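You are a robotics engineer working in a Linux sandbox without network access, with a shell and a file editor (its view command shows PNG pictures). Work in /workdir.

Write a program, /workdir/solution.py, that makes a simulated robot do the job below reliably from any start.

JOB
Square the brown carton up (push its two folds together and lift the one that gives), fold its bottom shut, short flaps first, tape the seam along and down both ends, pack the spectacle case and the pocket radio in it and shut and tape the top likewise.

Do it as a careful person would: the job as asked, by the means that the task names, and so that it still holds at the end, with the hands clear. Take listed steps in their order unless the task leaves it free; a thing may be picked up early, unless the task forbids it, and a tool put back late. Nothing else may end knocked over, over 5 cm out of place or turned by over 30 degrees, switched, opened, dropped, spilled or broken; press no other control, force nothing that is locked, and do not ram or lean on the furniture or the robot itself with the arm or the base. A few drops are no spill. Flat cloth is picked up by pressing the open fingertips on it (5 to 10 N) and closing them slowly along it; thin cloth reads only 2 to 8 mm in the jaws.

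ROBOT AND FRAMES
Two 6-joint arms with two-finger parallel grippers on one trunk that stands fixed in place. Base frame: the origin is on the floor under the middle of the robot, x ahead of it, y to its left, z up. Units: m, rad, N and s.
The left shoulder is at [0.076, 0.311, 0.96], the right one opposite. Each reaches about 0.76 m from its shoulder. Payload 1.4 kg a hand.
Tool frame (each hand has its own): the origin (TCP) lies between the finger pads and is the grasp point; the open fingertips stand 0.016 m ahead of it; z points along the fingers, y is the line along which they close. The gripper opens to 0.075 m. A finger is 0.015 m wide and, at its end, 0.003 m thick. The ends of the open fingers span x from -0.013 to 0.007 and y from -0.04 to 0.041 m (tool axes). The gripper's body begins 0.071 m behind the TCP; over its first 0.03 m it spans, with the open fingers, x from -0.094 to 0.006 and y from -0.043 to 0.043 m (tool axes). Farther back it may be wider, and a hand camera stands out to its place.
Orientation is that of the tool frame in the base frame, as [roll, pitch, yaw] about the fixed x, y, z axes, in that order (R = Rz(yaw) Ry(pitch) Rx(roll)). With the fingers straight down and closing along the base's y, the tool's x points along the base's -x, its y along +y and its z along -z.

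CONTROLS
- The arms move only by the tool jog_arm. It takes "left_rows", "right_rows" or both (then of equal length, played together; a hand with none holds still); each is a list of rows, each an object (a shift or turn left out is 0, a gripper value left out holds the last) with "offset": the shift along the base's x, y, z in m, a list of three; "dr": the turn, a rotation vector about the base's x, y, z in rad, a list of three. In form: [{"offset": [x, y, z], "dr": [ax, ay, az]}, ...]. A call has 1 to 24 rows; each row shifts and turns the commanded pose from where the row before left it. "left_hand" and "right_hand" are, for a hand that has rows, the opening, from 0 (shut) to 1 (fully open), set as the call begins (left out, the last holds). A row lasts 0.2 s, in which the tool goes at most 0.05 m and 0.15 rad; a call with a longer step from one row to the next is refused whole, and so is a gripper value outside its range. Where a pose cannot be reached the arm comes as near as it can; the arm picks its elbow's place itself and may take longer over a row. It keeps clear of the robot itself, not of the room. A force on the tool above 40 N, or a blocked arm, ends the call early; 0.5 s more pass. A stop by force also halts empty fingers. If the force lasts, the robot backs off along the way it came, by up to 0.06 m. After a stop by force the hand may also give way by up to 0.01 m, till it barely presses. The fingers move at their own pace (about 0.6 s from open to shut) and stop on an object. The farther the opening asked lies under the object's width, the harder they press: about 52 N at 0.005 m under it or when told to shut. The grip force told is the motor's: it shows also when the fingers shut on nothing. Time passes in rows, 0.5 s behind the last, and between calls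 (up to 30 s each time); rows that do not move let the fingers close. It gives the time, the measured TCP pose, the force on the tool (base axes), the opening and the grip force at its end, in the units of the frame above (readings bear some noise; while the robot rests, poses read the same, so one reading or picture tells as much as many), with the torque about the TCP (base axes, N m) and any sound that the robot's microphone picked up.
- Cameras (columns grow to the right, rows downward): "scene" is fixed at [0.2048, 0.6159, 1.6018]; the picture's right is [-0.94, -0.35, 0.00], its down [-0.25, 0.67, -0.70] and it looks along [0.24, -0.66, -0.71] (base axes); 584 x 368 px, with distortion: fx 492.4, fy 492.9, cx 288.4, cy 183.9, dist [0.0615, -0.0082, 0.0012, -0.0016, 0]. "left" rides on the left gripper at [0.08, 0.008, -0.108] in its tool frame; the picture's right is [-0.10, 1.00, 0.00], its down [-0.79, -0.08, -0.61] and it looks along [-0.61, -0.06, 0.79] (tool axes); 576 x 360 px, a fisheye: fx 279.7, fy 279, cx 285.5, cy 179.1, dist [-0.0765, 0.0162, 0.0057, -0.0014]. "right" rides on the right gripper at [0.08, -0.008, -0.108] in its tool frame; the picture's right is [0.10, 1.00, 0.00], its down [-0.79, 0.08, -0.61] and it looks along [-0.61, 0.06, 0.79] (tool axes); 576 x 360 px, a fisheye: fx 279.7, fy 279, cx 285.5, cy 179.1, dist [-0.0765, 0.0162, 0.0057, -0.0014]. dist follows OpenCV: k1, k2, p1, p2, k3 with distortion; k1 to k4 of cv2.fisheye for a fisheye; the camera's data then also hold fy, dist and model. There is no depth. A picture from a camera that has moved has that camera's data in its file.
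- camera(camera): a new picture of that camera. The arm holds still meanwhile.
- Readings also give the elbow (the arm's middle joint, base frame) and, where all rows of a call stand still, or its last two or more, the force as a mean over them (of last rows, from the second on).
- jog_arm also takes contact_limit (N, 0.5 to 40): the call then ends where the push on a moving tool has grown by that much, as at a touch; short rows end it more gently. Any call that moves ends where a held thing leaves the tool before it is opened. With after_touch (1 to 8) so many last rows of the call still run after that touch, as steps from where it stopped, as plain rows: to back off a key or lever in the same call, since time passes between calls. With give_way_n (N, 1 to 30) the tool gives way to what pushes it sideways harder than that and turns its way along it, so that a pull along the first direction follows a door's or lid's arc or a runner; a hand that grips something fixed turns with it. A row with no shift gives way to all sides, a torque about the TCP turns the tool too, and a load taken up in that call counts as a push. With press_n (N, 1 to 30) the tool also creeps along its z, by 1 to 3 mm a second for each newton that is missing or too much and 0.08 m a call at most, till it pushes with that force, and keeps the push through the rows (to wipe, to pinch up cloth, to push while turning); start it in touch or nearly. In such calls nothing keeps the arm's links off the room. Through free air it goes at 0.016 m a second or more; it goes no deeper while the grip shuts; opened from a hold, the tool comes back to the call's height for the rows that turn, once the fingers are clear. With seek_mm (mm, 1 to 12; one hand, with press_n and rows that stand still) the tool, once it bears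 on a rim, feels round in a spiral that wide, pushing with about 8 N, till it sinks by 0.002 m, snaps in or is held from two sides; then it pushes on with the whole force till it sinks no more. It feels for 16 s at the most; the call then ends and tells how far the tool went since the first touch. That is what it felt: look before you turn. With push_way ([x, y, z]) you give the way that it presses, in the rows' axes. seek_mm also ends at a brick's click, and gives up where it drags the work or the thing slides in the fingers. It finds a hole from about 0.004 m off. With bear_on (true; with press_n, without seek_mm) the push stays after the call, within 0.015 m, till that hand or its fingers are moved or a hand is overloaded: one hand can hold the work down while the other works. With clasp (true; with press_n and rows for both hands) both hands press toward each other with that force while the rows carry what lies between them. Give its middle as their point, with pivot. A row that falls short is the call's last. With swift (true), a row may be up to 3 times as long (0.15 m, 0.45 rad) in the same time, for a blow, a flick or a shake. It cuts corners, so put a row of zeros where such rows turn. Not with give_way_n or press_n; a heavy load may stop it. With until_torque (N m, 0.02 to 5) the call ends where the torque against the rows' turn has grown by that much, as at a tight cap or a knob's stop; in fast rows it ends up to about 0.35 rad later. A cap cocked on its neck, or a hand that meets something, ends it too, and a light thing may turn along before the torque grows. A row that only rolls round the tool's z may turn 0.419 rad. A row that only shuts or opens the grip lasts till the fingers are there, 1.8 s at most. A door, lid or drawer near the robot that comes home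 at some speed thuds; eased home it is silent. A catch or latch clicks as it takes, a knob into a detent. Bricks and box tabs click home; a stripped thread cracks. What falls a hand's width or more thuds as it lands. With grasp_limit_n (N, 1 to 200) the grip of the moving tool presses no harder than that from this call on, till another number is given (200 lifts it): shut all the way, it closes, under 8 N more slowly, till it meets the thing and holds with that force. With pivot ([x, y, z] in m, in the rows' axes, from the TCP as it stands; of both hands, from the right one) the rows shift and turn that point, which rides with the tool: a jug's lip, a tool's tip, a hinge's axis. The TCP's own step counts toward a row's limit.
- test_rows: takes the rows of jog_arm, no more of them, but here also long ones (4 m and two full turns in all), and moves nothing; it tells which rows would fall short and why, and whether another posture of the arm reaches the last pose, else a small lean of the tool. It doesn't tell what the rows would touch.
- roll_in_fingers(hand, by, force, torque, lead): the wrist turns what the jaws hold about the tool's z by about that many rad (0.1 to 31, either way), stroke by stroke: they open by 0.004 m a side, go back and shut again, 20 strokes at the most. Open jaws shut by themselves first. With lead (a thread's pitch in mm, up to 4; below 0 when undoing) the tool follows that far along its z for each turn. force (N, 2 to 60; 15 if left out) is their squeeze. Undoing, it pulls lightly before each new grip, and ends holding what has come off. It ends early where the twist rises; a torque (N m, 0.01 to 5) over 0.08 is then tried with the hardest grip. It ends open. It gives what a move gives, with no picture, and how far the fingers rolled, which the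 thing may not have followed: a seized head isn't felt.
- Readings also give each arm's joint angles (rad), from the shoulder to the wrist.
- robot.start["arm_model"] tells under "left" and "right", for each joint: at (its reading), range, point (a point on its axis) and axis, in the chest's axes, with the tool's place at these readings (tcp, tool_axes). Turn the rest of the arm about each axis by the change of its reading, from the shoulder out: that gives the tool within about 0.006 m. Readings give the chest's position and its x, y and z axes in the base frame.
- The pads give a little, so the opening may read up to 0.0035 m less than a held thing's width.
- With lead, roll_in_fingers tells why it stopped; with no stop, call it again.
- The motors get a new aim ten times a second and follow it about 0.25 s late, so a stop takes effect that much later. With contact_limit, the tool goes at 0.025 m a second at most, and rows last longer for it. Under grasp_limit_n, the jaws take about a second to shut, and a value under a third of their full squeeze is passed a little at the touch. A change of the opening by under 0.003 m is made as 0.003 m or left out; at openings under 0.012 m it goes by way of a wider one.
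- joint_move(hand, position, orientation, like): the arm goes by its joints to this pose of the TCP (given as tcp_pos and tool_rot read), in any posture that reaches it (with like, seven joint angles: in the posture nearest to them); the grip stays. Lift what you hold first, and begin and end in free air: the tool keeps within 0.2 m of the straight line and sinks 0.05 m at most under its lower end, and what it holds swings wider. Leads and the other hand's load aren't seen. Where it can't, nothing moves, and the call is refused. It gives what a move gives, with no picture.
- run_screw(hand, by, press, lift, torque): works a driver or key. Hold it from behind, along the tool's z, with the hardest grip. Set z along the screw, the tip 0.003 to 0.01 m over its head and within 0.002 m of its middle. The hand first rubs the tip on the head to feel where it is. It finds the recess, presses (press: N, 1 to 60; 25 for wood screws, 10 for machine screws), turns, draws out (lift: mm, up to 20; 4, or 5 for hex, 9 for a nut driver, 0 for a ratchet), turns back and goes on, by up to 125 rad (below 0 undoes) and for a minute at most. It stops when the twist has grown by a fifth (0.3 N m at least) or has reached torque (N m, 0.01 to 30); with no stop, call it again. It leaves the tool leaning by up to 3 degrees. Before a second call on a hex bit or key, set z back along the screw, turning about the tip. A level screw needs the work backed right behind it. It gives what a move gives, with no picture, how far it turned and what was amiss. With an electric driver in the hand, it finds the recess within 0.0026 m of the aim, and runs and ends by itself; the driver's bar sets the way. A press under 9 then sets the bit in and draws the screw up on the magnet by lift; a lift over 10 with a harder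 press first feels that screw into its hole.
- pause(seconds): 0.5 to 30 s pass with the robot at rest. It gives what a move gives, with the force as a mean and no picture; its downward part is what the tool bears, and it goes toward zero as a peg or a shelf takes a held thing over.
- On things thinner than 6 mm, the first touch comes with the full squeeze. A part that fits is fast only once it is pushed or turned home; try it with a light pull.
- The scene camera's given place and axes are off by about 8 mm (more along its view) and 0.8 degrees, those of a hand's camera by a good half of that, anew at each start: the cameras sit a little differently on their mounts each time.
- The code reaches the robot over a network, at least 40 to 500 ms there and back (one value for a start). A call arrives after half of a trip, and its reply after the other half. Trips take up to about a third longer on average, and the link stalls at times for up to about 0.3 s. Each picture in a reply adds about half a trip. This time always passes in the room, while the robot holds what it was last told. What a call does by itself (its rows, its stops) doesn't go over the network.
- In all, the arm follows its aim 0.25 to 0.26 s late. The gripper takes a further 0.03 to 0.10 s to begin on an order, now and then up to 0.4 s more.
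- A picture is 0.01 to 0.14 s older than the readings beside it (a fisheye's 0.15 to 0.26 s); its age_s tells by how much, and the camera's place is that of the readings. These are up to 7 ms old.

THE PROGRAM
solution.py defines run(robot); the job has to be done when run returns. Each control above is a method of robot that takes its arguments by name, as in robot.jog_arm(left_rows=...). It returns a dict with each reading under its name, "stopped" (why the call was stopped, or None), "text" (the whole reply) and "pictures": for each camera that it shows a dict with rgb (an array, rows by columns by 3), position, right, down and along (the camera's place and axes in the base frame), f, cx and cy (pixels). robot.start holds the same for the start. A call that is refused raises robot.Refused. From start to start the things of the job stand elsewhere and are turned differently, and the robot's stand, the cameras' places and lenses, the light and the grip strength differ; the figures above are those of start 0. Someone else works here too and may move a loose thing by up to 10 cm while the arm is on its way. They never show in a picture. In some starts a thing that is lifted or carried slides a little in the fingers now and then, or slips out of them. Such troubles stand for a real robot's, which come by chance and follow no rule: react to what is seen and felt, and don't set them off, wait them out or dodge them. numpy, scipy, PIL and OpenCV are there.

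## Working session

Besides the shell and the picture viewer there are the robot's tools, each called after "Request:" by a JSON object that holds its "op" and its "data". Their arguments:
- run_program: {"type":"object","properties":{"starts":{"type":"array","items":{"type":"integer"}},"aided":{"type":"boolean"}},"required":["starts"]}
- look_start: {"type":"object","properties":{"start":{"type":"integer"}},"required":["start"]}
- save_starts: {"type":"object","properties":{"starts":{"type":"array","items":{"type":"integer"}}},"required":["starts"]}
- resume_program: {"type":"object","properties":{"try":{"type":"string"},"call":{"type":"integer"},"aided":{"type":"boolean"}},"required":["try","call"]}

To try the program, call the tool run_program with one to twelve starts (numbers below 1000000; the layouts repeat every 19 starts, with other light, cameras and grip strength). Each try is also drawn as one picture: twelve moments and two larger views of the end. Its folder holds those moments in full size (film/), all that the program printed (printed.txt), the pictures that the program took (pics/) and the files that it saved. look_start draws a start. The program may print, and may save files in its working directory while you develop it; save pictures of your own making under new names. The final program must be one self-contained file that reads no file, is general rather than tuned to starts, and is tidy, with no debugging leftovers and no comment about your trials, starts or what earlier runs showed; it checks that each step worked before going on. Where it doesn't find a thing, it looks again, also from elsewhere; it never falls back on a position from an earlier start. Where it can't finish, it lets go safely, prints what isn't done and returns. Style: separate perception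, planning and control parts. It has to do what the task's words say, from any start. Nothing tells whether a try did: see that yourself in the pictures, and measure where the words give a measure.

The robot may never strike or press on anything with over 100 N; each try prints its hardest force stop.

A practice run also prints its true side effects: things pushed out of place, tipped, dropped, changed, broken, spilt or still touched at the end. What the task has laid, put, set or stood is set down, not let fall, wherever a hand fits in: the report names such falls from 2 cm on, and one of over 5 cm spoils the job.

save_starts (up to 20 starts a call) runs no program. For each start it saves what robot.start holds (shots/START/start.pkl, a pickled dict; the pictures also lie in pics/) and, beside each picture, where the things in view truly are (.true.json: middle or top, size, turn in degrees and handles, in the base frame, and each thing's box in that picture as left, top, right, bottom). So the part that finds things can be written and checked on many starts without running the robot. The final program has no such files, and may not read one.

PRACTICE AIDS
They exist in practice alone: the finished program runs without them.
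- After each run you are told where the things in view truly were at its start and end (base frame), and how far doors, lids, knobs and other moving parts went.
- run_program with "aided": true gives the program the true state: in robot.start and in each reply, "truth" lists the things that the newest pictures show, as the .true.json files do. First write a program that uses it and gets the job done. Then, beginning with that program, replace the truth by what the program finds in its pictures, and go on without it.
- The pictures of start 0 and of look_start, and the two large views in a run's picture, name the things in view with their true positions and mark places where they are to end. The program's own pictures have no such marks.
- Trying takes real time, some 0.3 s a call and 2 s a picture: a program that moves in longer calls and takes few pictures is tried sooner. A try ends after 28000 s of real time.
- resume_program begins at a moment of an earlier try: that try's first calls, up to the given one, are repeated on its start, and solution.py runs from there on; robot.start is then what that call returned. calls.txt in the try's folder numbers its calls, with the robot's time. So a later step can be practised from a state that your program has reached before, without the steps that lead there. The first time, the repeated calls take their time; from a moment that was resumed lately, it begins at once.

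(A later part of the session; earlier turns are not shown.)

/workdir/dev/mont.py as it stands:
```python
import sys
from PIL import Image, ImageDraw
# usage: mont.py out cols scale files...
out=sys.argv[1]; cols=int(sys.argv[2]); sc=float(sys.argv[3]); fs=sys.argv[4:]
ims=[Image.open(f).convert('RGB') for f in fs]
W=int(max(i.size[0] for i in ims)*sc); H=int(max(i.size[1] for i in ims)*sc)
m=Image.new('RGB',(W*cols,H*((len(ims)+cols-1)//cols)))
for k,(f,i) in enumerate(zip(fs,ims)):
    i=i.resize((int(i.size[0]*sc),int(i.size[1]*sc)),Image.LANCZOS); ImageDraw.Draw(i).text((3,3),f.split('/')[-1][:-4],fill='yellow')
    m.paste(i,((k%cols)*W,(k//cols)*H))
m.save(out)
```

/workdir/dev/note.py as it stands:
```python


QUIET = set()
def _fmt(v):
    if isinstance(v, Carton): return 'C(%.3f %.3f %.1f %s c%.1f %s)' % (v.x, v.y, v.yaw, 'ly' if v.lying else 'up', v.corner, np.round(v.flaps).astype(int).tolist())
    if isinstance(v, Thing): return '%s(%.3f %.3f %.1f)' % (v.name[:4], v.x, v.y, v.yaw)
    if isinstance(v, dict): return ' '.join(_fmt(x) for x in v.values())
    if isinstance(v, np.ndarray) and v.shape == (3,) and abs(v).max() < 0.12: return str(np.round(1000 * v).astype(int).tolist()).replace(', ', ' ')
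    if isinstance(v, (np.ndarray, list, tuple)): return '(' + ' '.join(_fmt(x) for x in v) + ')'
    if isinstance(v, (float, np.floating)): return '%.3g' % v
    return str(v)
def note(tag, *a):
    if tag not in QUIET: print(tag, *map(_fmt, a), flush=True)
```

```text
truly, at the end (base frame, m): brown carton middle [0.45, -0.167, 0.856], turned -31.0 degrees; spectacle case middle [0.554, 0.228, 0.757], turned 80.0 degrees; brown carton inside top [0.489, -0.101, 0.896], turned -31.0 degrees; pocket radio middle [0.571, 0.308, 0.77], turned 166.0 degrees; brown carton front bottom flap middle [0.469, -0.135, 0.902], turned to 90.4 degrees (shut 90.0, open 0.0); brown carton front top flap middle [0.45, -0.167, 0.773], turned to 0.5 degrees (shut 90.0, open 0.0); red tape gun middle [0.557, -0.504, 0.764], turned 0.0 degrees; brown carton left bottom flap middle [0.427, -0.067, 0.894], turned to 97.0 degrees (shut 90.0, open 0.0); brown carton right bottom flap middle [0.556, -0.14, 0.895], turned to 95.6 degrees (shut 90.0, open 0.0); brown carton left wall middle [0.396, -0.046, 0.856], turned to 87.4 degrees (shut 90.0, open 0.0); brown carton right wall middle [0.588, -0.16, 0.856], turned to 87.4 degrees (shut 90.0, open 0.0); brown carton back bottom flap middle [0.514, -0.072, 0.902], turned to 90.4 degrees (shut 90.0, open 0.0); brown carton left top flap middle [0.396, -0.046, 0.777], turned to 0.1 degrees (shut 90.0, open 0.0); brown carton right top flap middle [0.587, -0.16, 0.777], turned to 1.4 degrees (shut 90.0, open 0.0)
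truly, parts that move: brown carton right bottom flap turns from 90 (shut) to 0 (open) degrees: -0 at the start, -0.1 to 158.3 on the way, 95.6 at the end; brown carton back bottom flap turns from 90 (shut) to 0 (open) degrees: 0 at the start, -7.6 to 90.4 on the way, 90.4 at the end; brown carton right wall turns from 90 (shut) to 0 (open) degrees: 2 at the start, 2 to 135 on the way, 87.4 at the end; brown carton back wall turns from 90 (shut) to 0 (open) degrees: 178 at the start, 45 to 178 on the way, 92.6 at the end; brown carton left bottom flap turns from 90 (shut) to 0 (open) degrees: 0 at the start, 0 to 160.8 on the way, 97 at the end; brown carton front bottom flap turns from 90 (shut) to 0 (open) degrees: 0 at the start, -2 to 90.5 on the way, 90.4 at the end; brown carton left wall turns from 90 (shut) to 0 (open) degrees: 2 at the start, 2 to 135 on the way, 87.4 at the end; brown carton left top flap turns from 90 (shut) to 0 (open) degrees: 0 at the start, 0 to 0.1 on the way, 0.1 at the end
#0 finding the    #6 survey True cart ERR 4 -0 z0.741 y-0.3 t0 c=2 tape ERR 4 -1 z0.764 y0.3 t0  pock ERR 6 3 z0.770 y0.5 t0  spec ERR 6 2 z0.757 y-0.0 t0  tray ERR 7 -1 z0.742 y-0.1 t0 
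#6 making room #6 squaring the #70 standing it  #94 folding the  #208 laying the t gun (0, 0) tape(0.477 -0.519 -1.8) 0.55 
#232 taping the b DROP share 1.08 of 40 at [ 0.63 -0.21  1.18] x [ 0.16 -0.1  -0.98] z [-0.59 -0.81 -0.01]
  #265 heard thud
#266 TROUBLE ['seal', 'tape', 'sight_gun', 'go', 'travel', 'send_']
Trouble: test drop.
gun (0, 0) tape(0.848 -0.342 110.9) -3.98 ERR -0 -7 z0.764 y0.9 t0 
gun (0, 0) tape(0.796 -0.368 92.1) -2.06 ERR 1 -6 z0.764 y1.1 t0 
gun (0, 0) tape(0.646 -0.427 65.7) 0.21 ERR 1 -7 z0.764 y0.7 t0 
load 0.854 [-10 2 4] (0.418 -0.703 -0.324)
taped TTTTTTTTTTT
#438 putting the  gun (0, 0) tape(0.521 -0.482 55.8) 0.55 ERR -1 -5 z0.764 y0.8 t0 
#464 putting the  #464 taking the h The carton is packed and taped.
end #466 t=766 cpu=80

start 7: the program ran to its end; ended at 744 s after 466 calls; force stops 0; side effects: none; picture: runs/156_start7/film.png
truly, at the start (base frame, m): brown carton middle [0.471, -0.179, 0.737], turned -89.0 degrees; spectacle case middle [0.583, 0.137, 0.757], turned -141.0 degrees; brown carton inside top [0.431, -0.18, 0.813], turned -89.0 degrees; pocket radio middle [0.518, 0.088, 0.77], turned -55.0 degrees; brown carton left bottom flap middle [0.39, -0.145, 0.743], turned to 0.0 degrees (shut 90.0, open 0.0); brown carton front bottom flap middle [0.387, -0.18, 0.737], turned to 0.0 degrees (shut 90.0, open 0.0); brown carton back bottom flap middle [0.39, -0.33, 0.746], turned to 0.0 degrees (shut 90.0, open 0.0); brown carton left wall middle [0.47, -0.144, 0.743], turned to 2.0 degrees (shut 90.0, open 0.0); brown carton right bottom flap middle [0.394, -0.365, 0.739], turned to -0.0 degrees (shut 90.0, open 0.0); brown carton back wall middle [0.474, -0.329, 0.746], turned to 178.0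 degrees (shut 90.0, open 0.0); brown carton left top flap middle [0.55, -0.142, 0.743], turned to 0.0 degrees (shut 90.0, open 0.0); brown carton right wall middle [0.474, -0.364, 0.739], turned to 2.0 degrees (shut 90.0, open 0.0); brown carton front top flap middle [0.555, -0.177, 0.737], turned to 0.0 degrees (shut 90.0, open 0.0); brown carton back top flap middle [0.557, -0.327, 0.746], turned to 0.0 degrees (shut 90.0, open 0.0); brown carton right top flap middle [0.554, -0.362, 0.739], turned to -0.0 degrees (shut 90.0, open 0.0)
truly, at the end (base frame, m): brown carton middle [0.434, -0.178, 0.856], turned -30.0 degrees; spectacle case middle [0.584, 0.138, 0.757], turned -139.0 degrees; brown carton inside top [0.472, -0.111, 0.896], turned -30.0 degrees; pocket radio middle [0.519, 0.09, 0.77], turned -53.0 degrees; brown carton left bottom flap middle [0.41, -0.077, 0.894], turned to 97.0 degrees (shut 90.0, open 0.0); brown carton front bottom flap middle [0.453, -0.144, 0.902], turned to 90.4 degrees (shut 90.0, open 0.0); brown carton left wall middle [0.378, -0.057, 0.856], turned to 87.4 degrees (shut 90.0, open 0.0); brown carton back bottom flap middle [0.497, -0.081, 0.902], turned to 90.4 degrees (shut 90.0, open 0.0); brown carton right bottom flap middle [0.54, -0.148, 0.892], turned to 98.7 degrees (shut 90.0, open 0.0); brown carton left top flap middle [0.378, -0.057, 0.777], turned to 0.0 degrees (shut 90.0, open 0.0); brown carton front top flap middle [0.434, -0.177, 0.773], turned to 0.3 degrees (shut 90.0, open 0.0); brown carton back wall middle [0.516, -0.048, 0.856], turned to 92.6 degrees (shut 90.0, open 0.0); brown carton right wall middle [0.572, -0.168, 0.856], turned to 87.4 degrees (shut 90.0, open 0.0); brown carton back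 top flap middle [0.515, -0.048, 0.773], turned to 0.6 degrees (shut 90.0, open 0.0); brown carton right top flap middle [0.571, -0.168, 0.777], turned to 1.3 degrees (shut 90.0, open 0.0)
truly, parts that move: brown carton left bottom flap turns from 90 (shut) to 0 (open) degrees: 0 at the start, 0 to 160.4 on the way, 97 at the end; brown carton front bottom flap turns from 90 (shut) to 0 (open) degrees: 0 at the start, -2.3 to 90.5 on the way, 90.4 at the end; brown carton back bottom flap turns from 90 (shut) to 0 (open) degrees: 0 at the start, -8.8 to 90.4 on the way, 90.4 at the end; brown carton left wall turns from 90 (shut) to 0 (open) degrees: 2 at the start, 2 to 135 on the way, 87.4 at the end; brown carton right bottom flap turns from 90 (shut) to 0 (open) degrees: -0 at the start, -0 to 163.3 on the way, 98.7 at the end; brown carton back wall turns from 90 (shut) to 0 (open) degrees: 178 at the start, 45 to 178 on the way, 92.6 at the end; brown carton left top flap turns from 90 (shut) to 0 (open) degrees: 0 at the start, 0 to 0 on the way, 0 at the end; brown carton right wall turns from 90 (shut) to 0 (open) degrees: 2 at the start, 2 to 135 on the way, 87.4 at the end
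#0 finding the    #6 survey True cart ERR -4 1 z0.741 y-0.1 t0 c=2 tape ERR -5 0 z0.764 y0.5 t0  pock ERR -4 3 z0.770 y1.0 t0  spec ERR -4 4 z0.757 y-0.0 t0  tray ERR -4 3 z0.742 y2.0 t0 
#6 making room #32 squaring the #89 standing it  #113 folding the  #225 laying the t gun (0, 0) tape(0.444 -0.585 -5.5) 0.55 
#251 taping the b DROP share 1.02 of 30 at [ 0.63 -0.19  1.18] x [ 0.17 -0.08 -0.98] z [-0.5  -0.87 -0.01]
  #266 heard thud
#267 TROUBLE ['seal', 'tape', 'sight_gun', 'go', 'travel', 'send_']
Trouble: test drop.
gun (0, 0) tape(0.716 -0.412 91.0) -1.26 ERR -6 0 z0.764 y1.0 t0 
gun (0, 0) tape(0.521 -0.482 85.2) 0.39 ERR -5 1 z0.764 y1.2 t0 
load 0.739 [-4 -2 -2] (1.15 -0.775 -1.71)
taped TTTTTTTTTTT
#419 putting the  gun (0, 0) tape(0.513 -0.476 64.1) 0.55 ERR -3 1 z0.764 y1.1 t0 
#445 putting the  #464 taking the h The carton is packed and taped.
end #466 t=744 cpu=80

start 9: the program ran to its end; ended at 648 s after 386 calls; force stops 0; side effects: none; picture: runs/156_start9/film.png
truly, at the start (base frame, m): brown carton middle [0.42, -0.101, 0.737], turned -86.0 degrees; spectacle case middle [0.501, 0.217, 0.757], turned 129.0 degrees; brown carton inside top [0.381, -0.104, 0.813], turned -86.0 degrees; pocket radio middle [0.452, 0.283, 0.77], turned -145.0 degrees; brown carton front bottom flap middle [0.336, -0.107, 0.737], turned to 0.0 degrees (shut 90.0, open 0.0); brown carton left bottom flap middle [0.338, -0.072, 0.743], turned to 0.0 degrees (shut 90.0, open 0.0); brown carton back bottom flap middle [0.347, -0.257, 0.746], turned to 0.0 degrees (shut 90.0, open 0.0); brown carton left wall middle [0.418, -0.066, 0.743], turned to 2.0 degrees (shut 90.0, open 0.0); brown carton back wall middle [0.43, -0.251, 0.746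], turned to 178.0 degrees (shut 90.0, open 0.0); brown carton left top flap middle [0.497, -0.061, 0.743], turned to 0.0 degrees (shut 90.0, open 0.0); brown carton front top flap middle [0.504, -0.096, 0.737], turned to 0.0 degrees (shut 90.0, open 0.0); brown carton back top flap middle [0.514, -0.245, 0.746], turned to 0.0 degrees (shut 90.0, open 0.0); lost property tray middle [0.477, 0.249, 0.742], turned 127.0 degrees
truly, at the end (base frame, m): brown carton middle [0.358, -0.117, 0.856], turned -50.0 degrees; spectacle case middle [0.501, 0.217, 0.757], turned 129.0 degrees; brown carton inside top [0.416, -0.068, 0.896], turned -50.0 degrees; pocket radio middle [0.452, 0.283, 0.77], turned -145.0 degrees; brown carton back bottom flap middle [0.456, -0.042, 0.926], turned to 52.0 degrees (shut 90.0, open 0.0); brown carton front bottom flap middle [0.381, -0.098, 0.926], turned to 51.6 degrees (shut 90.0, open 0.0); brown carton right bottom flap middle [0.467, -0.125, 0.894], turned to 96.0 degrees (shut 90.0, open 0.0); brown carton left bottom flap middle [0.369, -0.015, 0.894], turned to 96.7 degrees (shut 90.0, open 0.0); brown carton back wall middle [0.479, -0.023, 0.856], turned to 92.6 degrees (shut 90.0, open 0.0); brown carton left wall middle [0.346, 0.015, 0.856], turned to 87.4 degrees (shut 90.0, open 0.0); brown carton back top flap middle [0.478, -0.023, 0.773], turned to 1.3 degrees (shut 90.0, open 0.0); brown carton right top flap middle [0.49, -0.155, 0.777], turned to 1.0 degrees (shut 90.0, open 0.0); brown carton front top flap middle [0.358, -0.117, 0.773], turned to 0.4 degrees (shut 90.0, open 0.0); brown carton left top flap middle [0.346, 0.015, 0.777], turned to 0.0 degrees (shut 90.0, open 0.0); red tape gun middle [0.596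, -0.563, 0.762], turned 162.0 degrees; carton leaflet middle [0.799, -0.177, 0.868], turned -87.0 degrees
truly, parts that move: brown carton front bottom flap turns from 90 (shut) to 0 (open) degrees: 0 at the start, -0.8 to 89.5 on the way, 51.6 at the end; brown carton left bottom flap turns from 90 (shut) to 0 (open) degrees: 0 at the start, 0 to 160.7 on the way, 96.7 at the end; brown carton back bottom flap turns from 90 (shut) to 0 (open) degrees: 0 at the start, -9.5 to 90.1 on the way, 52 at the end; brown carton left wall turns from 90 (shut) to 0 (open) degrees: 2 at the start, 2 to 135 on the way, 87.4 at the end; brown carton back wall turns from 90 (shut) to 0 (open) degrees: 178 at the start, 45 to 178 on the way, 92.6 at the end; brown carton left top flap turns from 90 (shut) to 0 (open) degrees: 0 at the start, 0 to 0 on the way, 0 at the end; brown carton front top flap turns from 90 (shut) to 0 (open) degrees: 0 at the start, -1.9 to 1.9 on the way, 0.4 at the end; brown carton back top flap turns from 90 (shut) to 0 (open) degrees: 0 at the start, -0.9 to 3.9 on the way, 1.3 at the end
#0 finding the    #6 survey True cart ERR 4 -6 z0.742 y-0.8 t0 c=2 tape ERR 1 -6 z0.764 y-0.4 t0  pock ERR 10 -2 z0.770 y-1.9 t0  spec ERR 9 -4 z0.757 y-2.1 t0  tray ERR 12 -6 z0.742 y-2.0 t0 
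#6 making room #6 squaring the #65 standing it  #89 folding the  #202 laying the t gun (0, 0) tape(0.388 -0.528 -11.6) 0.55 
#226 taping the b DROP share 0.95 of 45 at [ 0.61 -0.24  1.2 ] x [ 0.05  0.   -1.  ] z [-0.65 -0.76 -0.04]
  #241 heard thud
#242 TROUBLE ['seal', 'tape', 'sight_gun', 'go', 'travel', 'send_']
Trouble: test drop.
  #253 look NO 0.00/51.3,0.00/31.9,0.00/7.7,0.00/12.8 0.00/6.8,0.00/12.4,0.23/8.9,0.00/6.4 tape(0.609 -0.240 -4.2) 
  #258 look NO 0.00/50.5,0.00/7.0,0.00/7.5,0.00/9.2 0.00/6.8,0.00/5.7,0.22/7.4,0.00/6.4 tape(0.609 -0.240 -4.2) ERR -57 257 z0.762 y5.8 t175 
  #263 look NO 0.00/50.5,0.00/10.0,0.00/7.9,0.00/12.8 0.00/7.7,0.00/5.9,0.00/5.8,0.00/6.4 tape(0.609 -0.240 -4.2) ERR -58 260 z0.762 y5.8 t175 
  #268 look NO 0.00/50.9,0.00/10.3,0.00/6.7,0.00/7.6 0.00/6.5,0.00/5.5,0.36/7.3,0.00/6.2 tape(0.609 -0.240 -4.2) ERR -59 261 z0.762 y6.8 t176 
  #273 look NO 0.00/50.5,0.00/33.1,0.00/7.9,0.00/12.8 0.00/6.8,0.00/6.1,0.00/6.0,0.00/6.3 tape(0.609 -0.240 -4.2) ERR -58 266 z0.763 y6.8 t174 
  #278 look NO 0.00/50.5,0.00/10.1,0.00/12.2,0.00/12.8 0.00/6.8,0.24/11.1,0.00/5.9,0.00/6.2 tape(0.609 -0.240 -4.2) ERR -59 268 z0.762 y6.8 t175 
#278 TROUBLE ['seal', 'retrieve_gun', 'check', 'inspect']
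Trouble: the tape gun is not to be seen as it should be.
#314 TROUBLE ['seal', 'retrieve_gun', 'check', 'inspect']
Trouble: the tape gun is not to be seen as it should be.
#350 TROUBLE ['seal', 'retrieve_gun', 'check', 'inspect']
Trouble: the tape gun is not to be seen as it should be.
#386 TROUBLE ['seal', 'retrieve_gun', 'check', 'inspect']
end #386 t=647 cpu=104

start 11: the program ran to its end; ended at 656 s after 403 calls; force stops 0; side effects: none; picture: runs/156_start11/film.png
truly, at the start (base frame, m): brown carton middle [0.494, -0.051, 0.737], turned -87.0 degrees; spectacle case middle [0.577, 0.24, 0.757], turned 114.0 degrees; brown carton inside top [0.455, -0.053, 0.813], turned -87.0 degrees; pocket radio middle [0.546, 0.316, 0.77], turned -160.0 degrees; brown carton back bottom flap middle [0.418, -0.205, 0.746], turned to 0.0 degrees (shut 90.0, open 0.0); red tape gun middle [0.56, -0.484, 0.764], turned 4.0 degrees; brown carton back wall middle [0.502, -0.201, 0.746], turned to 178.0 degrees (shut 90.0, open 0.0); brown carton back top flap middle [0.586, -0.197, 0.746], turned to 0.0 degrees (shut 90.0, open 0.0)
truly, at the end (base frame, m): brown carton middle [0.385, -0.127, 0.856], turned -31.0 degrees; spectacle case middle [0.577, 0.24, 0.757], turned 114.0 degrees; brown carton inside top [0.425, -0.061, 0.896], turned -31.0 degrees; pocket radio middle [0.546, 0.316, 0.77], turned -160.0 degrees; brown carton back bottom flap middle [0.455, -0.024, 0.926], turned to 50.9 degrees (shut 90.0, open 0.0); brown carton front bottom flap middle [0.401, -0.101, 0.926], turned to 51.5 degrees (shut 90.0, open 0.0); brown carton right bottom flap middle [0.492, -0.1, 0.896], turned to 93.2 degrees (shut 90.0, open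 0.0); brown carton left bottom flap middle [0.364, -0.026, 0.896], turned to 93.7 degrees (shut 90.0, open 0.0); brown carton back wall middle [0.471, 0.001, 0.856], turned to 92.6 degrees (shut 90.0, open 0.0); brown carton right wall middle [0.523, -0.121, 0.856], turned to 87.4 degrees (shut 90.0, open 0.0); brown carton left wall middle [0.332, -0.005, 0.856], turned to 87.4 degrees (shut 90.0, open 0.0); brown carton back top flap middle [0.47, 0.0, 0.773], turned to 1.2 degrees (shut 90.0, open 0.0); brown carton right top flap middle [0.523, -0.121, 0.777], turned to 1.4 degrees (shut 90.0, open 0.0); brown carton front top flap middle [0.385, -0.126, 0.773], turned to 1.0 degrees (shut 90.0, open 0.0); brown carton left top flap middle [0.333, -0.005, 0.777], turned to 1.3 degrees (shut 90.0, open 0.0); red tape gun middle [0.72, -0.249, 0.809], turned 150.0 degrees
truly, parts that move: brown carton back bottom flap turns from 90 (shut) to 0 (open) degrees: 0 at the start, -9.6 to 88.4 on the way, 50.9 at the end; brown carton back wall turns from 90 (shut) to 0 (open) degrees: 178 at the start, 45 to 178 on the way, 92.6 at the end; brown carton back top flap turns from 90 (shut) to 0 (open) degrees: 0 at the start, -0.9 to 3.4 on the way, 1.2 at the end; brown carton left bottom flap turns from 90 (shut) to 0 (open) degrees: 0 at the start, 0 to 157.4 on the way, 93.7 at the end; brown carton front bottom flap turns from 90 (shut) to 0 (open) degrees: 0 at the start, -1.5 to 89.5 on the way, 51.5 at the end; brown carton left wall turns from 90 (shut) to 0 (open) degrees: 2 at the start, 2 to 135 on the way, 87.4 at the end; brown carton left top flap turns from 90 (shut) to 0 (open) degrees: 0 at the start, 0 to 3.5 on the way, 1.3 at the end; brown carton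 front top flap turns from 90 (shut) to 0 (open) degrees: 0 at the start, -2 to 4.8 on the way, 1 at the end
#0 finding the    #6 survey True cart ERR 6 -4 z0.742 y-0.2 t0 c=2 tape ERR 6 -6 z0.764 y0.1 t0  pock ERR 9 1 z0.770 y-0.9 t0  spec ERR 7 -1 z0.757 y-1.1 t0  tray ERR 10 -2 z0.742 y0.4 t0 
#6 making room #6 squaring the #64 standing it  #88 folding the  #204 laying the t   #208 look NO 0.74/10.6 0.00/5.7 tape(0.492 -0.514 4.1) ERR 6 -6 z0.764 y0.1 t0 
gun (0, 0) tape(0.501 -0.508 4.4) 0.55 ERR 15 -1 z0.764 y0.4 t0 
#233 taping the b DROP share 1.01 of 35 at [ 0.63 -0.2   1.17] x [ 0.15 -0.11 -0.98] z [-0.59 -0.81 -0.  ]
  #247 heard thud
#248 TROUBLE ['seal', 'tape', 'sight_gun', 'go', 'travel', 'send_']
Trouble: test drop.
gun (-90, -49) tape(0.653 -0.210 -36.0) 0.35 ERR -141 61 z0.809 y-6.0 t90 
  #269 look NO 0.43/5.6 0.00/6.3,0.00/6.1,0.38/8.1,0.56/6.1 tape(0.653 -0.210 -36.0) ERR -141 61 z0.809 y-6.0 t90 
  #275 look NO 0.43/5.7 0.00/5.6,0.00/5.5,0.43/7.7,0.42/24.6 tape(0.653 -0.210 -36.0) ERR -141 61 z0.809 y-6.0 t90 
  #280 look NO 0.44/5.8 0.47/5.3,0.00/5.5,0.47/7.7,0.67/11.7 tape(0.653 -0.210 -36.0) ERR -141 61 z0.809 y-6.0 t90 
  #285 look NO 0.36/5.8 0.00/5.8,0.00/5.4,0.39/7.1,0.00/19.1 tape(0.653 -0.210 -36.0) ERR -141 61 z0.809 y-6.0 t90 
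  #290 look NO 0.41/5.9 0.00/70.7,0.00/9.2,0.26/7.3,0.29/9.3 tape(0.653 -0.210 -36.0) ERR -141 61 z0.809 y-6.0 t90 
#295 TROUBLE ['seal', 'retrieve_gun', 'park_gun', 'move_gun', 'gun_in_reach', 'right_gun', 'take', 'approach', 'inspect']
Trouble: the tape gun is not to be seen as it should be.
#331 TROUBLE ['seal', 'retrieve_gun', 'park_gun', 'move_gun', 'gun_in_reach', 'check', 'inspect']
Trouble: the tape gun is not to be seen as it should be.
#367 TROUBLE ['seal', 'retrieve_gun', 'park_gun', 'move_gun', 'gun_in_reach', 'check', 'inspect']
Trouble: the tape gun is not to be seen as it should be.
#403 TROUBLE ['seal', 'retrieve_gun', 'park_gun', 'move_gun', 'gun_in_reach', 'check', 'inspect']
end #403 t=655 cpu=104

start 13: the program ran to its end; ended at 796 s after 518 calls; force stops 0; side effects: none; picture: runs/156_start13/film.png
truly, at the start (base frame, m): brown carton middle [0.472, -0.227, 0.737], turned -106.0 degrees; spectacle case middle [0.483, 0.152, 0.757], turned -154.0 degrees; brown carton inside top [0.434, -0.216, 0.813], turned -106.0 degrees; pocket radio middle [0.408, 0.119, 0.77], turned -68.0 degrees; brown carton right bottom flap middle [0.344, -0.382, 0.739], turned to -0.0 degrees (shut 90.0, open 0.0); brown carton back bottom flap middle [0.35, -0.348, 0.746], turned to 0.0 degrees (shut 90.0, open 0.0); brown carton right wall middle [0.421, -0.405, 0.739], turned to 2.0 degrees (shut 90.0, open 0.0); brown carton back wall middle [0.43, -0.371, 0.746], turned to 178.0 degrees (shut 90.0, open 0.0); red tape gun middle [0.47, -0.61, 0.764], turned 10.0 degrees; brown carton right top flap middle [0.497, -0.427, 0.739], turned to -0.0 degrees (shut 90.0, open 0.0); brown carton back top flap middle [0.511, -0.394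, 0.746], turned to 0.0 degrees (shut 90.0, open 0.0); lost property tray middle [0.446, 0.136, 0.742], turned -156.0 degrees; brown carton front bottom flap middle [0.391, -0.204, 0.737], turned to 0.0 degrees (shut 90.0, open 0.0); brown carton left bottom flap middle [0.405, -0.171, 0.743], turned to 0.0 degrees (shut 90.0, open 0.0)
truly, at the end (base frame, m): brown carton middle [0.416, -0.138, 0.856], turned -65.0 degrees; spectacle case middle [0.498, 0.163, 0.757], turned -152.0 degrees; brown carton inside top [0.486, -0.105, 0.896], turned -65.0 degrees; pocket radio middle [0.423, 0.129, 0.77], turned -67.0 degrees; red tape gun middle [0.475, -0.613, 0.764], turned 11.0 degrees; lost property tray middle [0.464, 0.143, 0.742], turned -154.0 degrees; brown carton right wall middle [0.535, -0.209, 0.856], turned to 87.4 degrees (shut 90.0, open 0.0); brown carton front bottom flap middle [0.451, -0.122, 0.902], turned to 90.4 degrees (shut 90.0, open 0.0); brown carton right bottom flap middle [0.52, -0.174, 0.895], turned to 95.1 degrees (shut 90.0, open 0.0)
truly, parts that move: brown carton right bottom flap turns from 90 (shut) to 0 (open) degrees: -0 at the start, -0.1 to 158.2 on the way, 95.1 at the end; brown carton back bottom flap turns from 90 (shut) to 0 (open) degrees: 0 at the start, -9.7 to 90.3 on the way, 90.3 at the end; brown carton right wall turns from 90 (shut) to 0 (open) degrees: 2 at the start, 2 to 135 on the way, 87.4 at the end; brown carton back wall turns from 90 (shut) to 0 (open) degrees: 178 at the start, 45 to 178 on the way, 92.6 at the end; brown carton right top flap turns from 90 (shut) to 0 (open) degrees: -0 at the start, -0.1 to -0 on the way, -0.1 at the end; brown carton back top flap turns from 90 (shut) to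 0 (open) degrees: 0 at the start, -0.6 to 2 on the way, 0.3 at the end; brown carton front bottom flap turns from 90 (shut) to 0 (open) degrees: 0 at the start, -1.8 to 90.5 on the way, 90.4 at the end; brown carton left bottom flap turns from 90 (shut) to 0 (open) degrees: 0 at the start, 0 to 159.8 on the way, 96.5 at the end
#0 finding the    #6 survey True cart ERR 2 -6 z0.741 y-0.9 c=2 tape ERR -1 -8 z0.764 y0.1 t0  pock ERR 9 -1 z0.770 y1.1 t0  spec ERR 9 -3 z0.757 y-1.3 t0  tray ERR 11 5 z0.742 y0.4 t0 
#6 making room #33 squaring the #91 standing it  #114 folding the  #227 laying the t   #231 look NO 0.00/5.5 0.00/7.1 tape(0.398 -0.648 10.1) 
gun (0, 0) tape(0.394 -0.651 9.1) 0.55 ERR -5 -10 z0.764 y-0.9 t0 
#256 taping the b DROP share 0.71 of 39 at [ 0.66 -0.32  1.09] x [-0.33  0.2  -0.92] z [-0.84 -0.51  0.19]
  #270 heard thud
#271 TROUBLE ['seal', 'tape', 'sight_gun', 'go', 'travel', 'send_']
Trouble: test drop.
gun (180, 4) tape(0.590 -0.566 98.4) 0.43 ERR -39 -16 z0.762 y0.4 t176 
gun (-90, 21) tape(0.521 -0.495 -195.9) 0.55 ERR -9 -18 z0.784 y-0.9 t90 
  #328 look NO 0.32/5.7,0.13/9.7,0.34/6.2,0.00/5.1 0.00/13.8,0.13/11.8,0.07/49.2,0.00/5.9 tape(0.520 -0.520 -202.0) ERR 14 -73 z0.779 y-25.0 t14 
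gun (0, 0) tape(0.507 -0.514 -201.7) 0.55 ERR -7 -11 z0.764 y-0.7 t0 
load 0.839 [-4 -1 1] (0.769 -1.4 -0.498)
taped TTTTTTTTTTT
#434 putting the  gun (0, 0) tape(0.493 -0.495 66.9) 0.55 
#459 putting the  #516 taking the h The carton is packed and taped.
end #518 t=796 cpu=91

start 16: the program ran to its end; ended at 582 s after 413 calls; force stops 0; side effects: none; picture: runs/156_start16/film.png
truly, at the start (base frame, m): brown carton middle [0.479, -0.096, 0.737], turned -99.0 degrees; spectacle case middle [0.522, 0.183, 0.757], turned 2.0 degrees; brown carton inside top [0.44, -0.09, 0.813], turned -99.0 degrees; pocket radio middle [0.604, 0.184, 0.77], turned 88.0 degrees; brown carton right bottom flap middle [0.372, -0.267, 0.739], turned to -0.0 degrees (shut 90.0, open 0.0); red tape gun middle [0.503, -0.55, 0.764], turned 22.0 degrees; brown carton back bottom flap middle [0.374, -0.232, 0.746], turned to 0.0 degrees (shut 90.0, open 0.0); brown carton back wall middle [0.457, -0.244, 0.746], turned to 178.0 degrees (shut 90.0, open 0.0); brown carton back top flap middle [0.54, -0.257, 0.746], turned to 0.0 degrees (shut 90.0, open 0.0)
truly, at the end (base frame, m): brown carton middle [0.407, -0.169, 0.856], turned -30.0 degrees; spectacle case middle [0.48, 0.202, 0.757], turned 16.0 degrees; brown carton inside top [0.446, -0.103, 0.896], turned -30.0 degrees; pocket radio middle [0.56, 0.221, 0.77], turned 101.0 degrees; brown carton back bottom flap middle [0.475, -0.066, 0.926], turned to 51.1 degrees (shut 90.0, open 0.0); brown carton front bottom flap middle [0.422, -0.143, 0.925], turned to 52.4 degrees (shut 90.0, open 0.0); brown carton left bottom flap middle [0.384, -0.069, 0.896], turned to 93.5 degrees (shut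 90.0, open 0.0); brown carton right bottom flap middle [0.513, -0.141, 0.895], turned to 94.5 degrees (shut 90.0, open 0.0); brown carton back wall middle [0.49, -0.04, 0.856], turned to 92.6 degrees (shut 90.0, open 0.0); brown carton left wall middle [0.352, -0.048, 0.856], turned to 87.4 degrees (shut 90.0, open 0.0); brown carton back top flap middle [0.49, -0.04, 0.773], turned to -0.3 degrees (shut 90.0, open 0.0); brown carton left top flap middle [0.353, -0.048, 0.777], turned to 1.3 degrees (shut 90.0, open 0.0); brown carton front top flap middle [0.407, -0.169, 0.773], turned to 1.1 degrees (shut 90.0, open 0.0); brown carton right top flap middle [0.545, -0.162, 0.777], turned to -0.0 degrees (shut 90.0, open 0.0); red tape gun middle [0.544, -0.632, 0.762], turned 107.0 degrees; lost property tray middle [0.519, 0.209, 0.742], turned 13.0 degrees
truly, parts that move: brown carton right bottom flap turns from 90 (shut) to 0 (open) degrees: -0 at the start, -0 to 156.1 on the way, 94.5 at the end; brown carton back bottom flap turns from 90 (shut) to 0 (open) degrees: 0 at the start, -9.6 to 88.5 on the way, 51.1 at the end; brown carton back wall turns from 90 (shut) to 0 (open) degrees: 178 at the start, 45 to 178 on the way, 92.6 at the end; brown carton back top flap turns from 90 (shut) to 0 (open) degrees: 0 at the start, -1.3 to 0.5 on the way, -0.3 at the end; brown carton left bottom flap turns from 90 (shut) to 0 (open) degrees: 0 at the start, 0 to 154.9 on the way, 93.5 at the end; brown carton front bottom flap turns from 90 (shut) to 0 (open) degrees: 0 at the start, -3 to 90.4 on the way, 52.4 at the end; brown carton left wall turns from 90 (shut) to 0 (open) degrees: 2 at the start, 2 to 135 on the way, 87.4 at the end; brown carton left top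 flap turns from 90 (shut) to 0 (open) degrees: 0 at the start, 0 to 5.8 on the way, 1.3 at the end
#0 finding the    #6 survey True cart ERR 16 -3 z0.742 y0.4 t0 c=2 tape ERR 18 -6 z0.764 y0.9 t0  pock ERR 20 3 z0.770 y0.4 t0  spec ERR 18 3 z0.757 y0.2 t0  tray ERR 20 2 z0.742 y2.2 t0 
#6 making room #34 squaring the #90 standing it  #114 folding the  #228 laying the t gun (0, 0) tape(0.458 -0.604 23.0) 0.55 
#254 taping the b DROP share 0.70 of 30 at [ 0.65 -0.43  1.13] x [-0.27  0.18 -0.95] z [-0.96 -0.14  0.25]
  #268 heard thud
#269 TROUBLE ['seal', 'tape', 'sight_gun', 'go', 'travel', 'send_']
Trouble: test drop.
  #280 look NO 0.00/70.7,0.00/30.0,0.00/15.3,0.00/12.8 0.00/6.4,0.00/70.7,0.00/9.0,0.00/9.5 tape(0.648 -0.424 138.6) ERR 18 238 z0.762 y25.6 t176 
  #285 look NO 0.00/62.1,0.00/15.7,0.29/7.1,0.00/11.8 0.00/5.4,0.00/5.7,0.00/5.8,0.00/9.6 tape(0.648 -0.424 138.6) ERR 22 240 z0.762 y25.6 t175 
  #290 look NO 0.00/70.7,0.00/15.6,0.00/9.8,0.00/11.1 0.00/7.9,0.00/7.5,0.00/6.1,0.00/8.3 tape(0.648 -0.424 138.6) ERR 21 241 z0.762 y25.6 t176 
  #295 look NO 0.00/70.7,0.00/15.2,0.00/9.1,0.00/7.4 0.00/7.1,0.00/5.9,0.00/5.8,0.00/6.5 tape(0.648 -0.424 138.6) ERR 25 242 z0.762 y26.6 t176 
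  #300 look NO 0.00/70.7,0.00/25.7,0.00/8.0,0.00/8.8 0.00/17.2,0.00/6.7,0.00/6.0,0.00/9.2 tape(0.648 -0.424 138.6) ERR 27 244 z0.762 y26.6 t174 
  #305 look NO 0.00/70.7,0.00/10.8,0.00/8.9,0.00/8.0 0.00/5.7,0.00/6.9,0.00/15.9,0.00/6.7 tape(0.648 -0.424 138.6) ERR 29 245 z0.763 y26.6 t174 
#305 TROUBLE ['seal', 'retrieve_gun', 'check', 'inspect']
Trouble: the tape gun is not to be seen as it should be.
#341 TROUBLE ['seal', 'retrieve_gun', 'check', 'inspect']
Trouble: the tape gun is not to be seen as it should be.
#377 TROUBLE ['seal', 'retrieve_gun', 'check', 'inspect']
Trouble: the tape gun is not to be seen as it should be.
#413 TROUBLE ['seal', 'retrieve_gun', 'check', 'inspect']
end #413 t=582 cpu=105
```

```bash
cd /workdir; grep "^gap" runs/156_start1/detail.txt | tail -4; f=$(ls runs/156_start11/pics/*right.png | sort -t/ -k4 -n | tail -12 | head -3); g=$(ls runs/156_start11/pics/*scene.png | sort -t/ -k4 -n| tail -1); python - <<'E'
import cv2, numpy as np
I = cv2.imread('/workdir/runs/156_start1/film.png'); cv2.imwrite('/tmp/a.png', I[600:])
E
python dev/mont.py /tmp/m.png 2 1 $f $g; ls /tmp/m.png; grep -n "def box_distance" -A8 dev/src/1_geometry.py
```

```text
gap 0.0386
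gap 0.0386
gap 0.0386
gap 0.0388
/tmp/m.png
109:def box_distance(points, boxes):
110-    """Signed distance from each point to the nearest box."""
111-    nearest = np.full(points.shape[:-1], 9.0)
112-    for box in boxes:
113-        d = np.abs((points - box.centre) @ box.axes) - box.half
114-        nearest = np.minimum(nearest, norm(np.maximum(d, 0)) + np.minimum(d.max(-1), 0))
115-    return nearest
116-
117-
```

View /workdir/runs/156_start1/film.png

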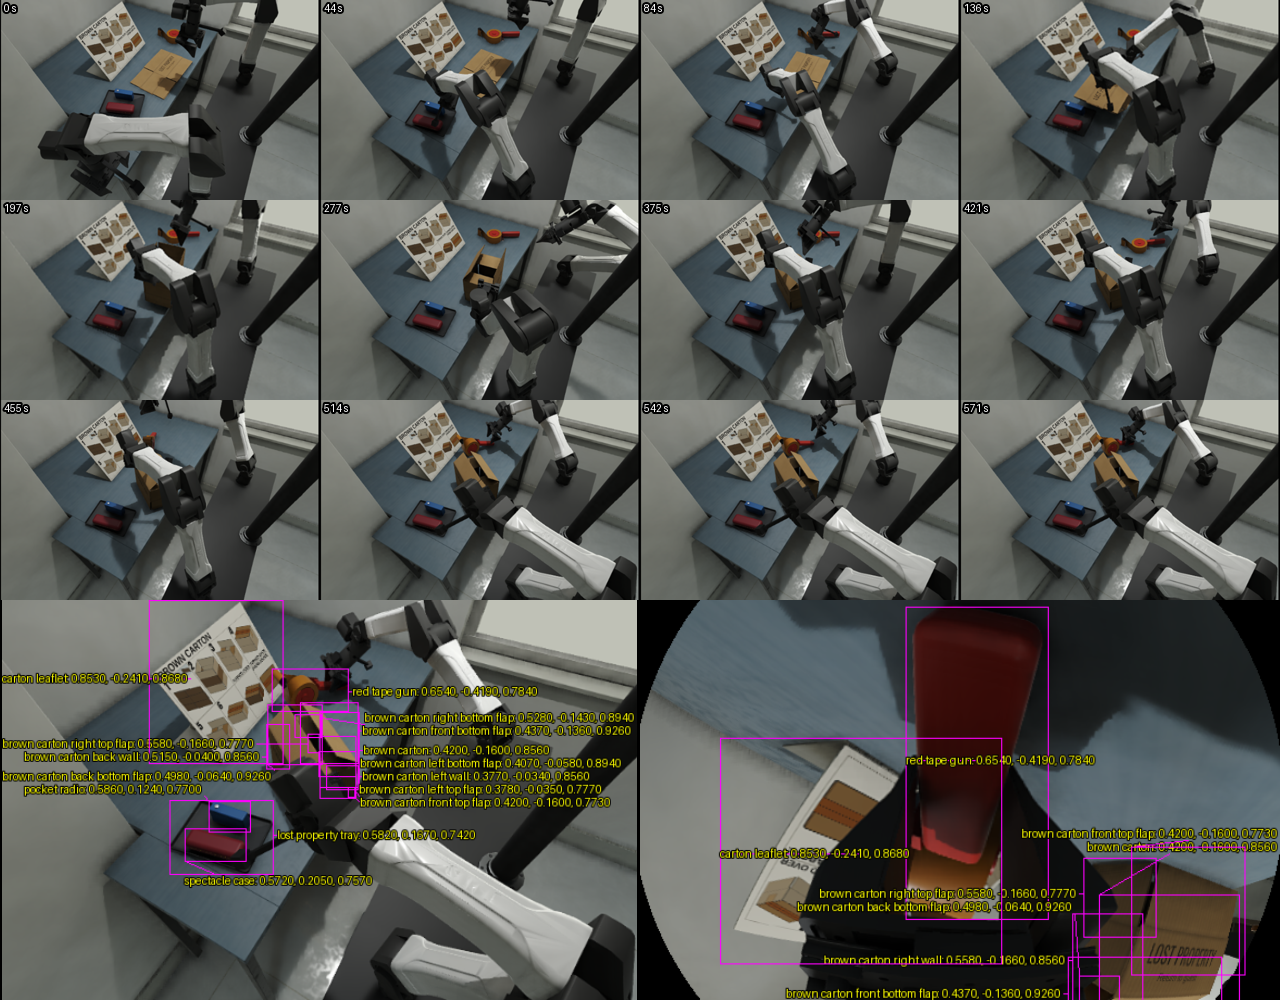

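```bash
cd /workdir; ls dev dev/src; wc -l dev/src/*; diff -rq dev/src dev/src_final5; cat dev/go.sh dev/build.sh; ls runs | tail -5
```

```text
dev:
at.py
build.sh
c1.py
c2.py
c3.py
c4.py
c5.py
c6.py
dry.py
dry.sh
e1.py
e10.py
e11.py
e12.py
e13.py
e14.py
e15.py
e16.py
e17.py
e18.py
e19.py
e2.py
e20.py
e21.py
e22.py
e23.py
e24.py
e25.py
e26.py
e27.py
e3.py
e4.py
e5.py
e6.py
e7.py
e8.py
e9.py
ed.py
ends.py
fake.py
final_1.py
final_2.py
final_3.py
final_4.py
final_5.py
go.sh
h_at.py
h_drop.py
h_drop2.py
h_gdrop.py
h_gsee.py
h_lay.py
h_lead.py
h_peek.py
h_roll.py
h_sq.py
h_tilt.py
h_trace.py
h_x1.py
h_x2.py
hook.py
lay.py
lay2.py
lay3.py
layouts.pkl
lib0.py
lib1.py
lib2.py
lib3.py
lib4.py
lib5.py
lib6.py
lint.py
mk.sh
mklay.py
mont.py
multi.py
note.py
off.py
plan.py
q1.py
q2.py
q3.py
q4.py
q5.py
q6.py
q7.py
r1.py
r2.py
s1.py
s2.py
s3.py
s4.py
show.py
sim.py
simr.py
src
src_final5
survey.py
t0.py
t1.py
t2.py
tails.py
tru.py

dev/src:
1_geometry.py
2_robot.py
3_things.py
4_perception.py
5_planning.py
6_control.py
7_skills.py
8_job.py
   147 dev/src/1_geometry.py
   105 dev/src/2_robot.py
   398 dev/src/3_things.py
   354 dev/src/4_perception.py
   909 dev/src/5_planning.py
   299 dev/src/6_control.py
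   614 dev/src/7_skills.py
   254 dev/src/8_job.py
  3080 total
Files dev/src/3_things.py and dev/src_final5/3_things.py differ
Files dev/src/4_perception.py and dev/src_final5/4_perception.py differ
Files dev/src/5_planning.py and dev/src_final5/5_planning.py differ
Files dev/src/6_control.py and dev/src_final5/6_control.py differ
Files dev/src/7_skills.py and dev/src_final5/7_skills.py differ
Files dev/src/8_job.py and dev/src_final5/8_job.py differ
#!/bin/bash
# go.sh [-s 'stop step'] [-r runs/NNN_startS/state_C.pkl] [extra hook files]: dev build
cd /workdir; : > /tmp/opt.py
while getopts "s:r:" o; do case $o in
 s) echo "STOP = '$OPTARG'" >> /tmp/opt.py;;
 r) python -c "import base64,zlib;print('RESUME =',repr(base64.b64encode(zlib.compress(open('$OPTARG','rb').read()))))" >> /tmp/opt.py;;
esac; done; shift $((OPTIND-1))
cat dev/src/*.py dev/note.py dev/hook.py /tmp/opt.py "$@" > solution.py; python -m py_compile solution.py
#!/bin/bash
# build.sh [hook files]: dev build with notes; build.sh final: strips them
cd /workdir/dev
if [ "$1" = final ]; then cat src/*.py | grep -v '^ *note(' > ../solution.py; else cat src/*.py note.py "$@" > ../solution.py; fi
156_start16
156_start3
156_start5
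156_start7
156_start9
```

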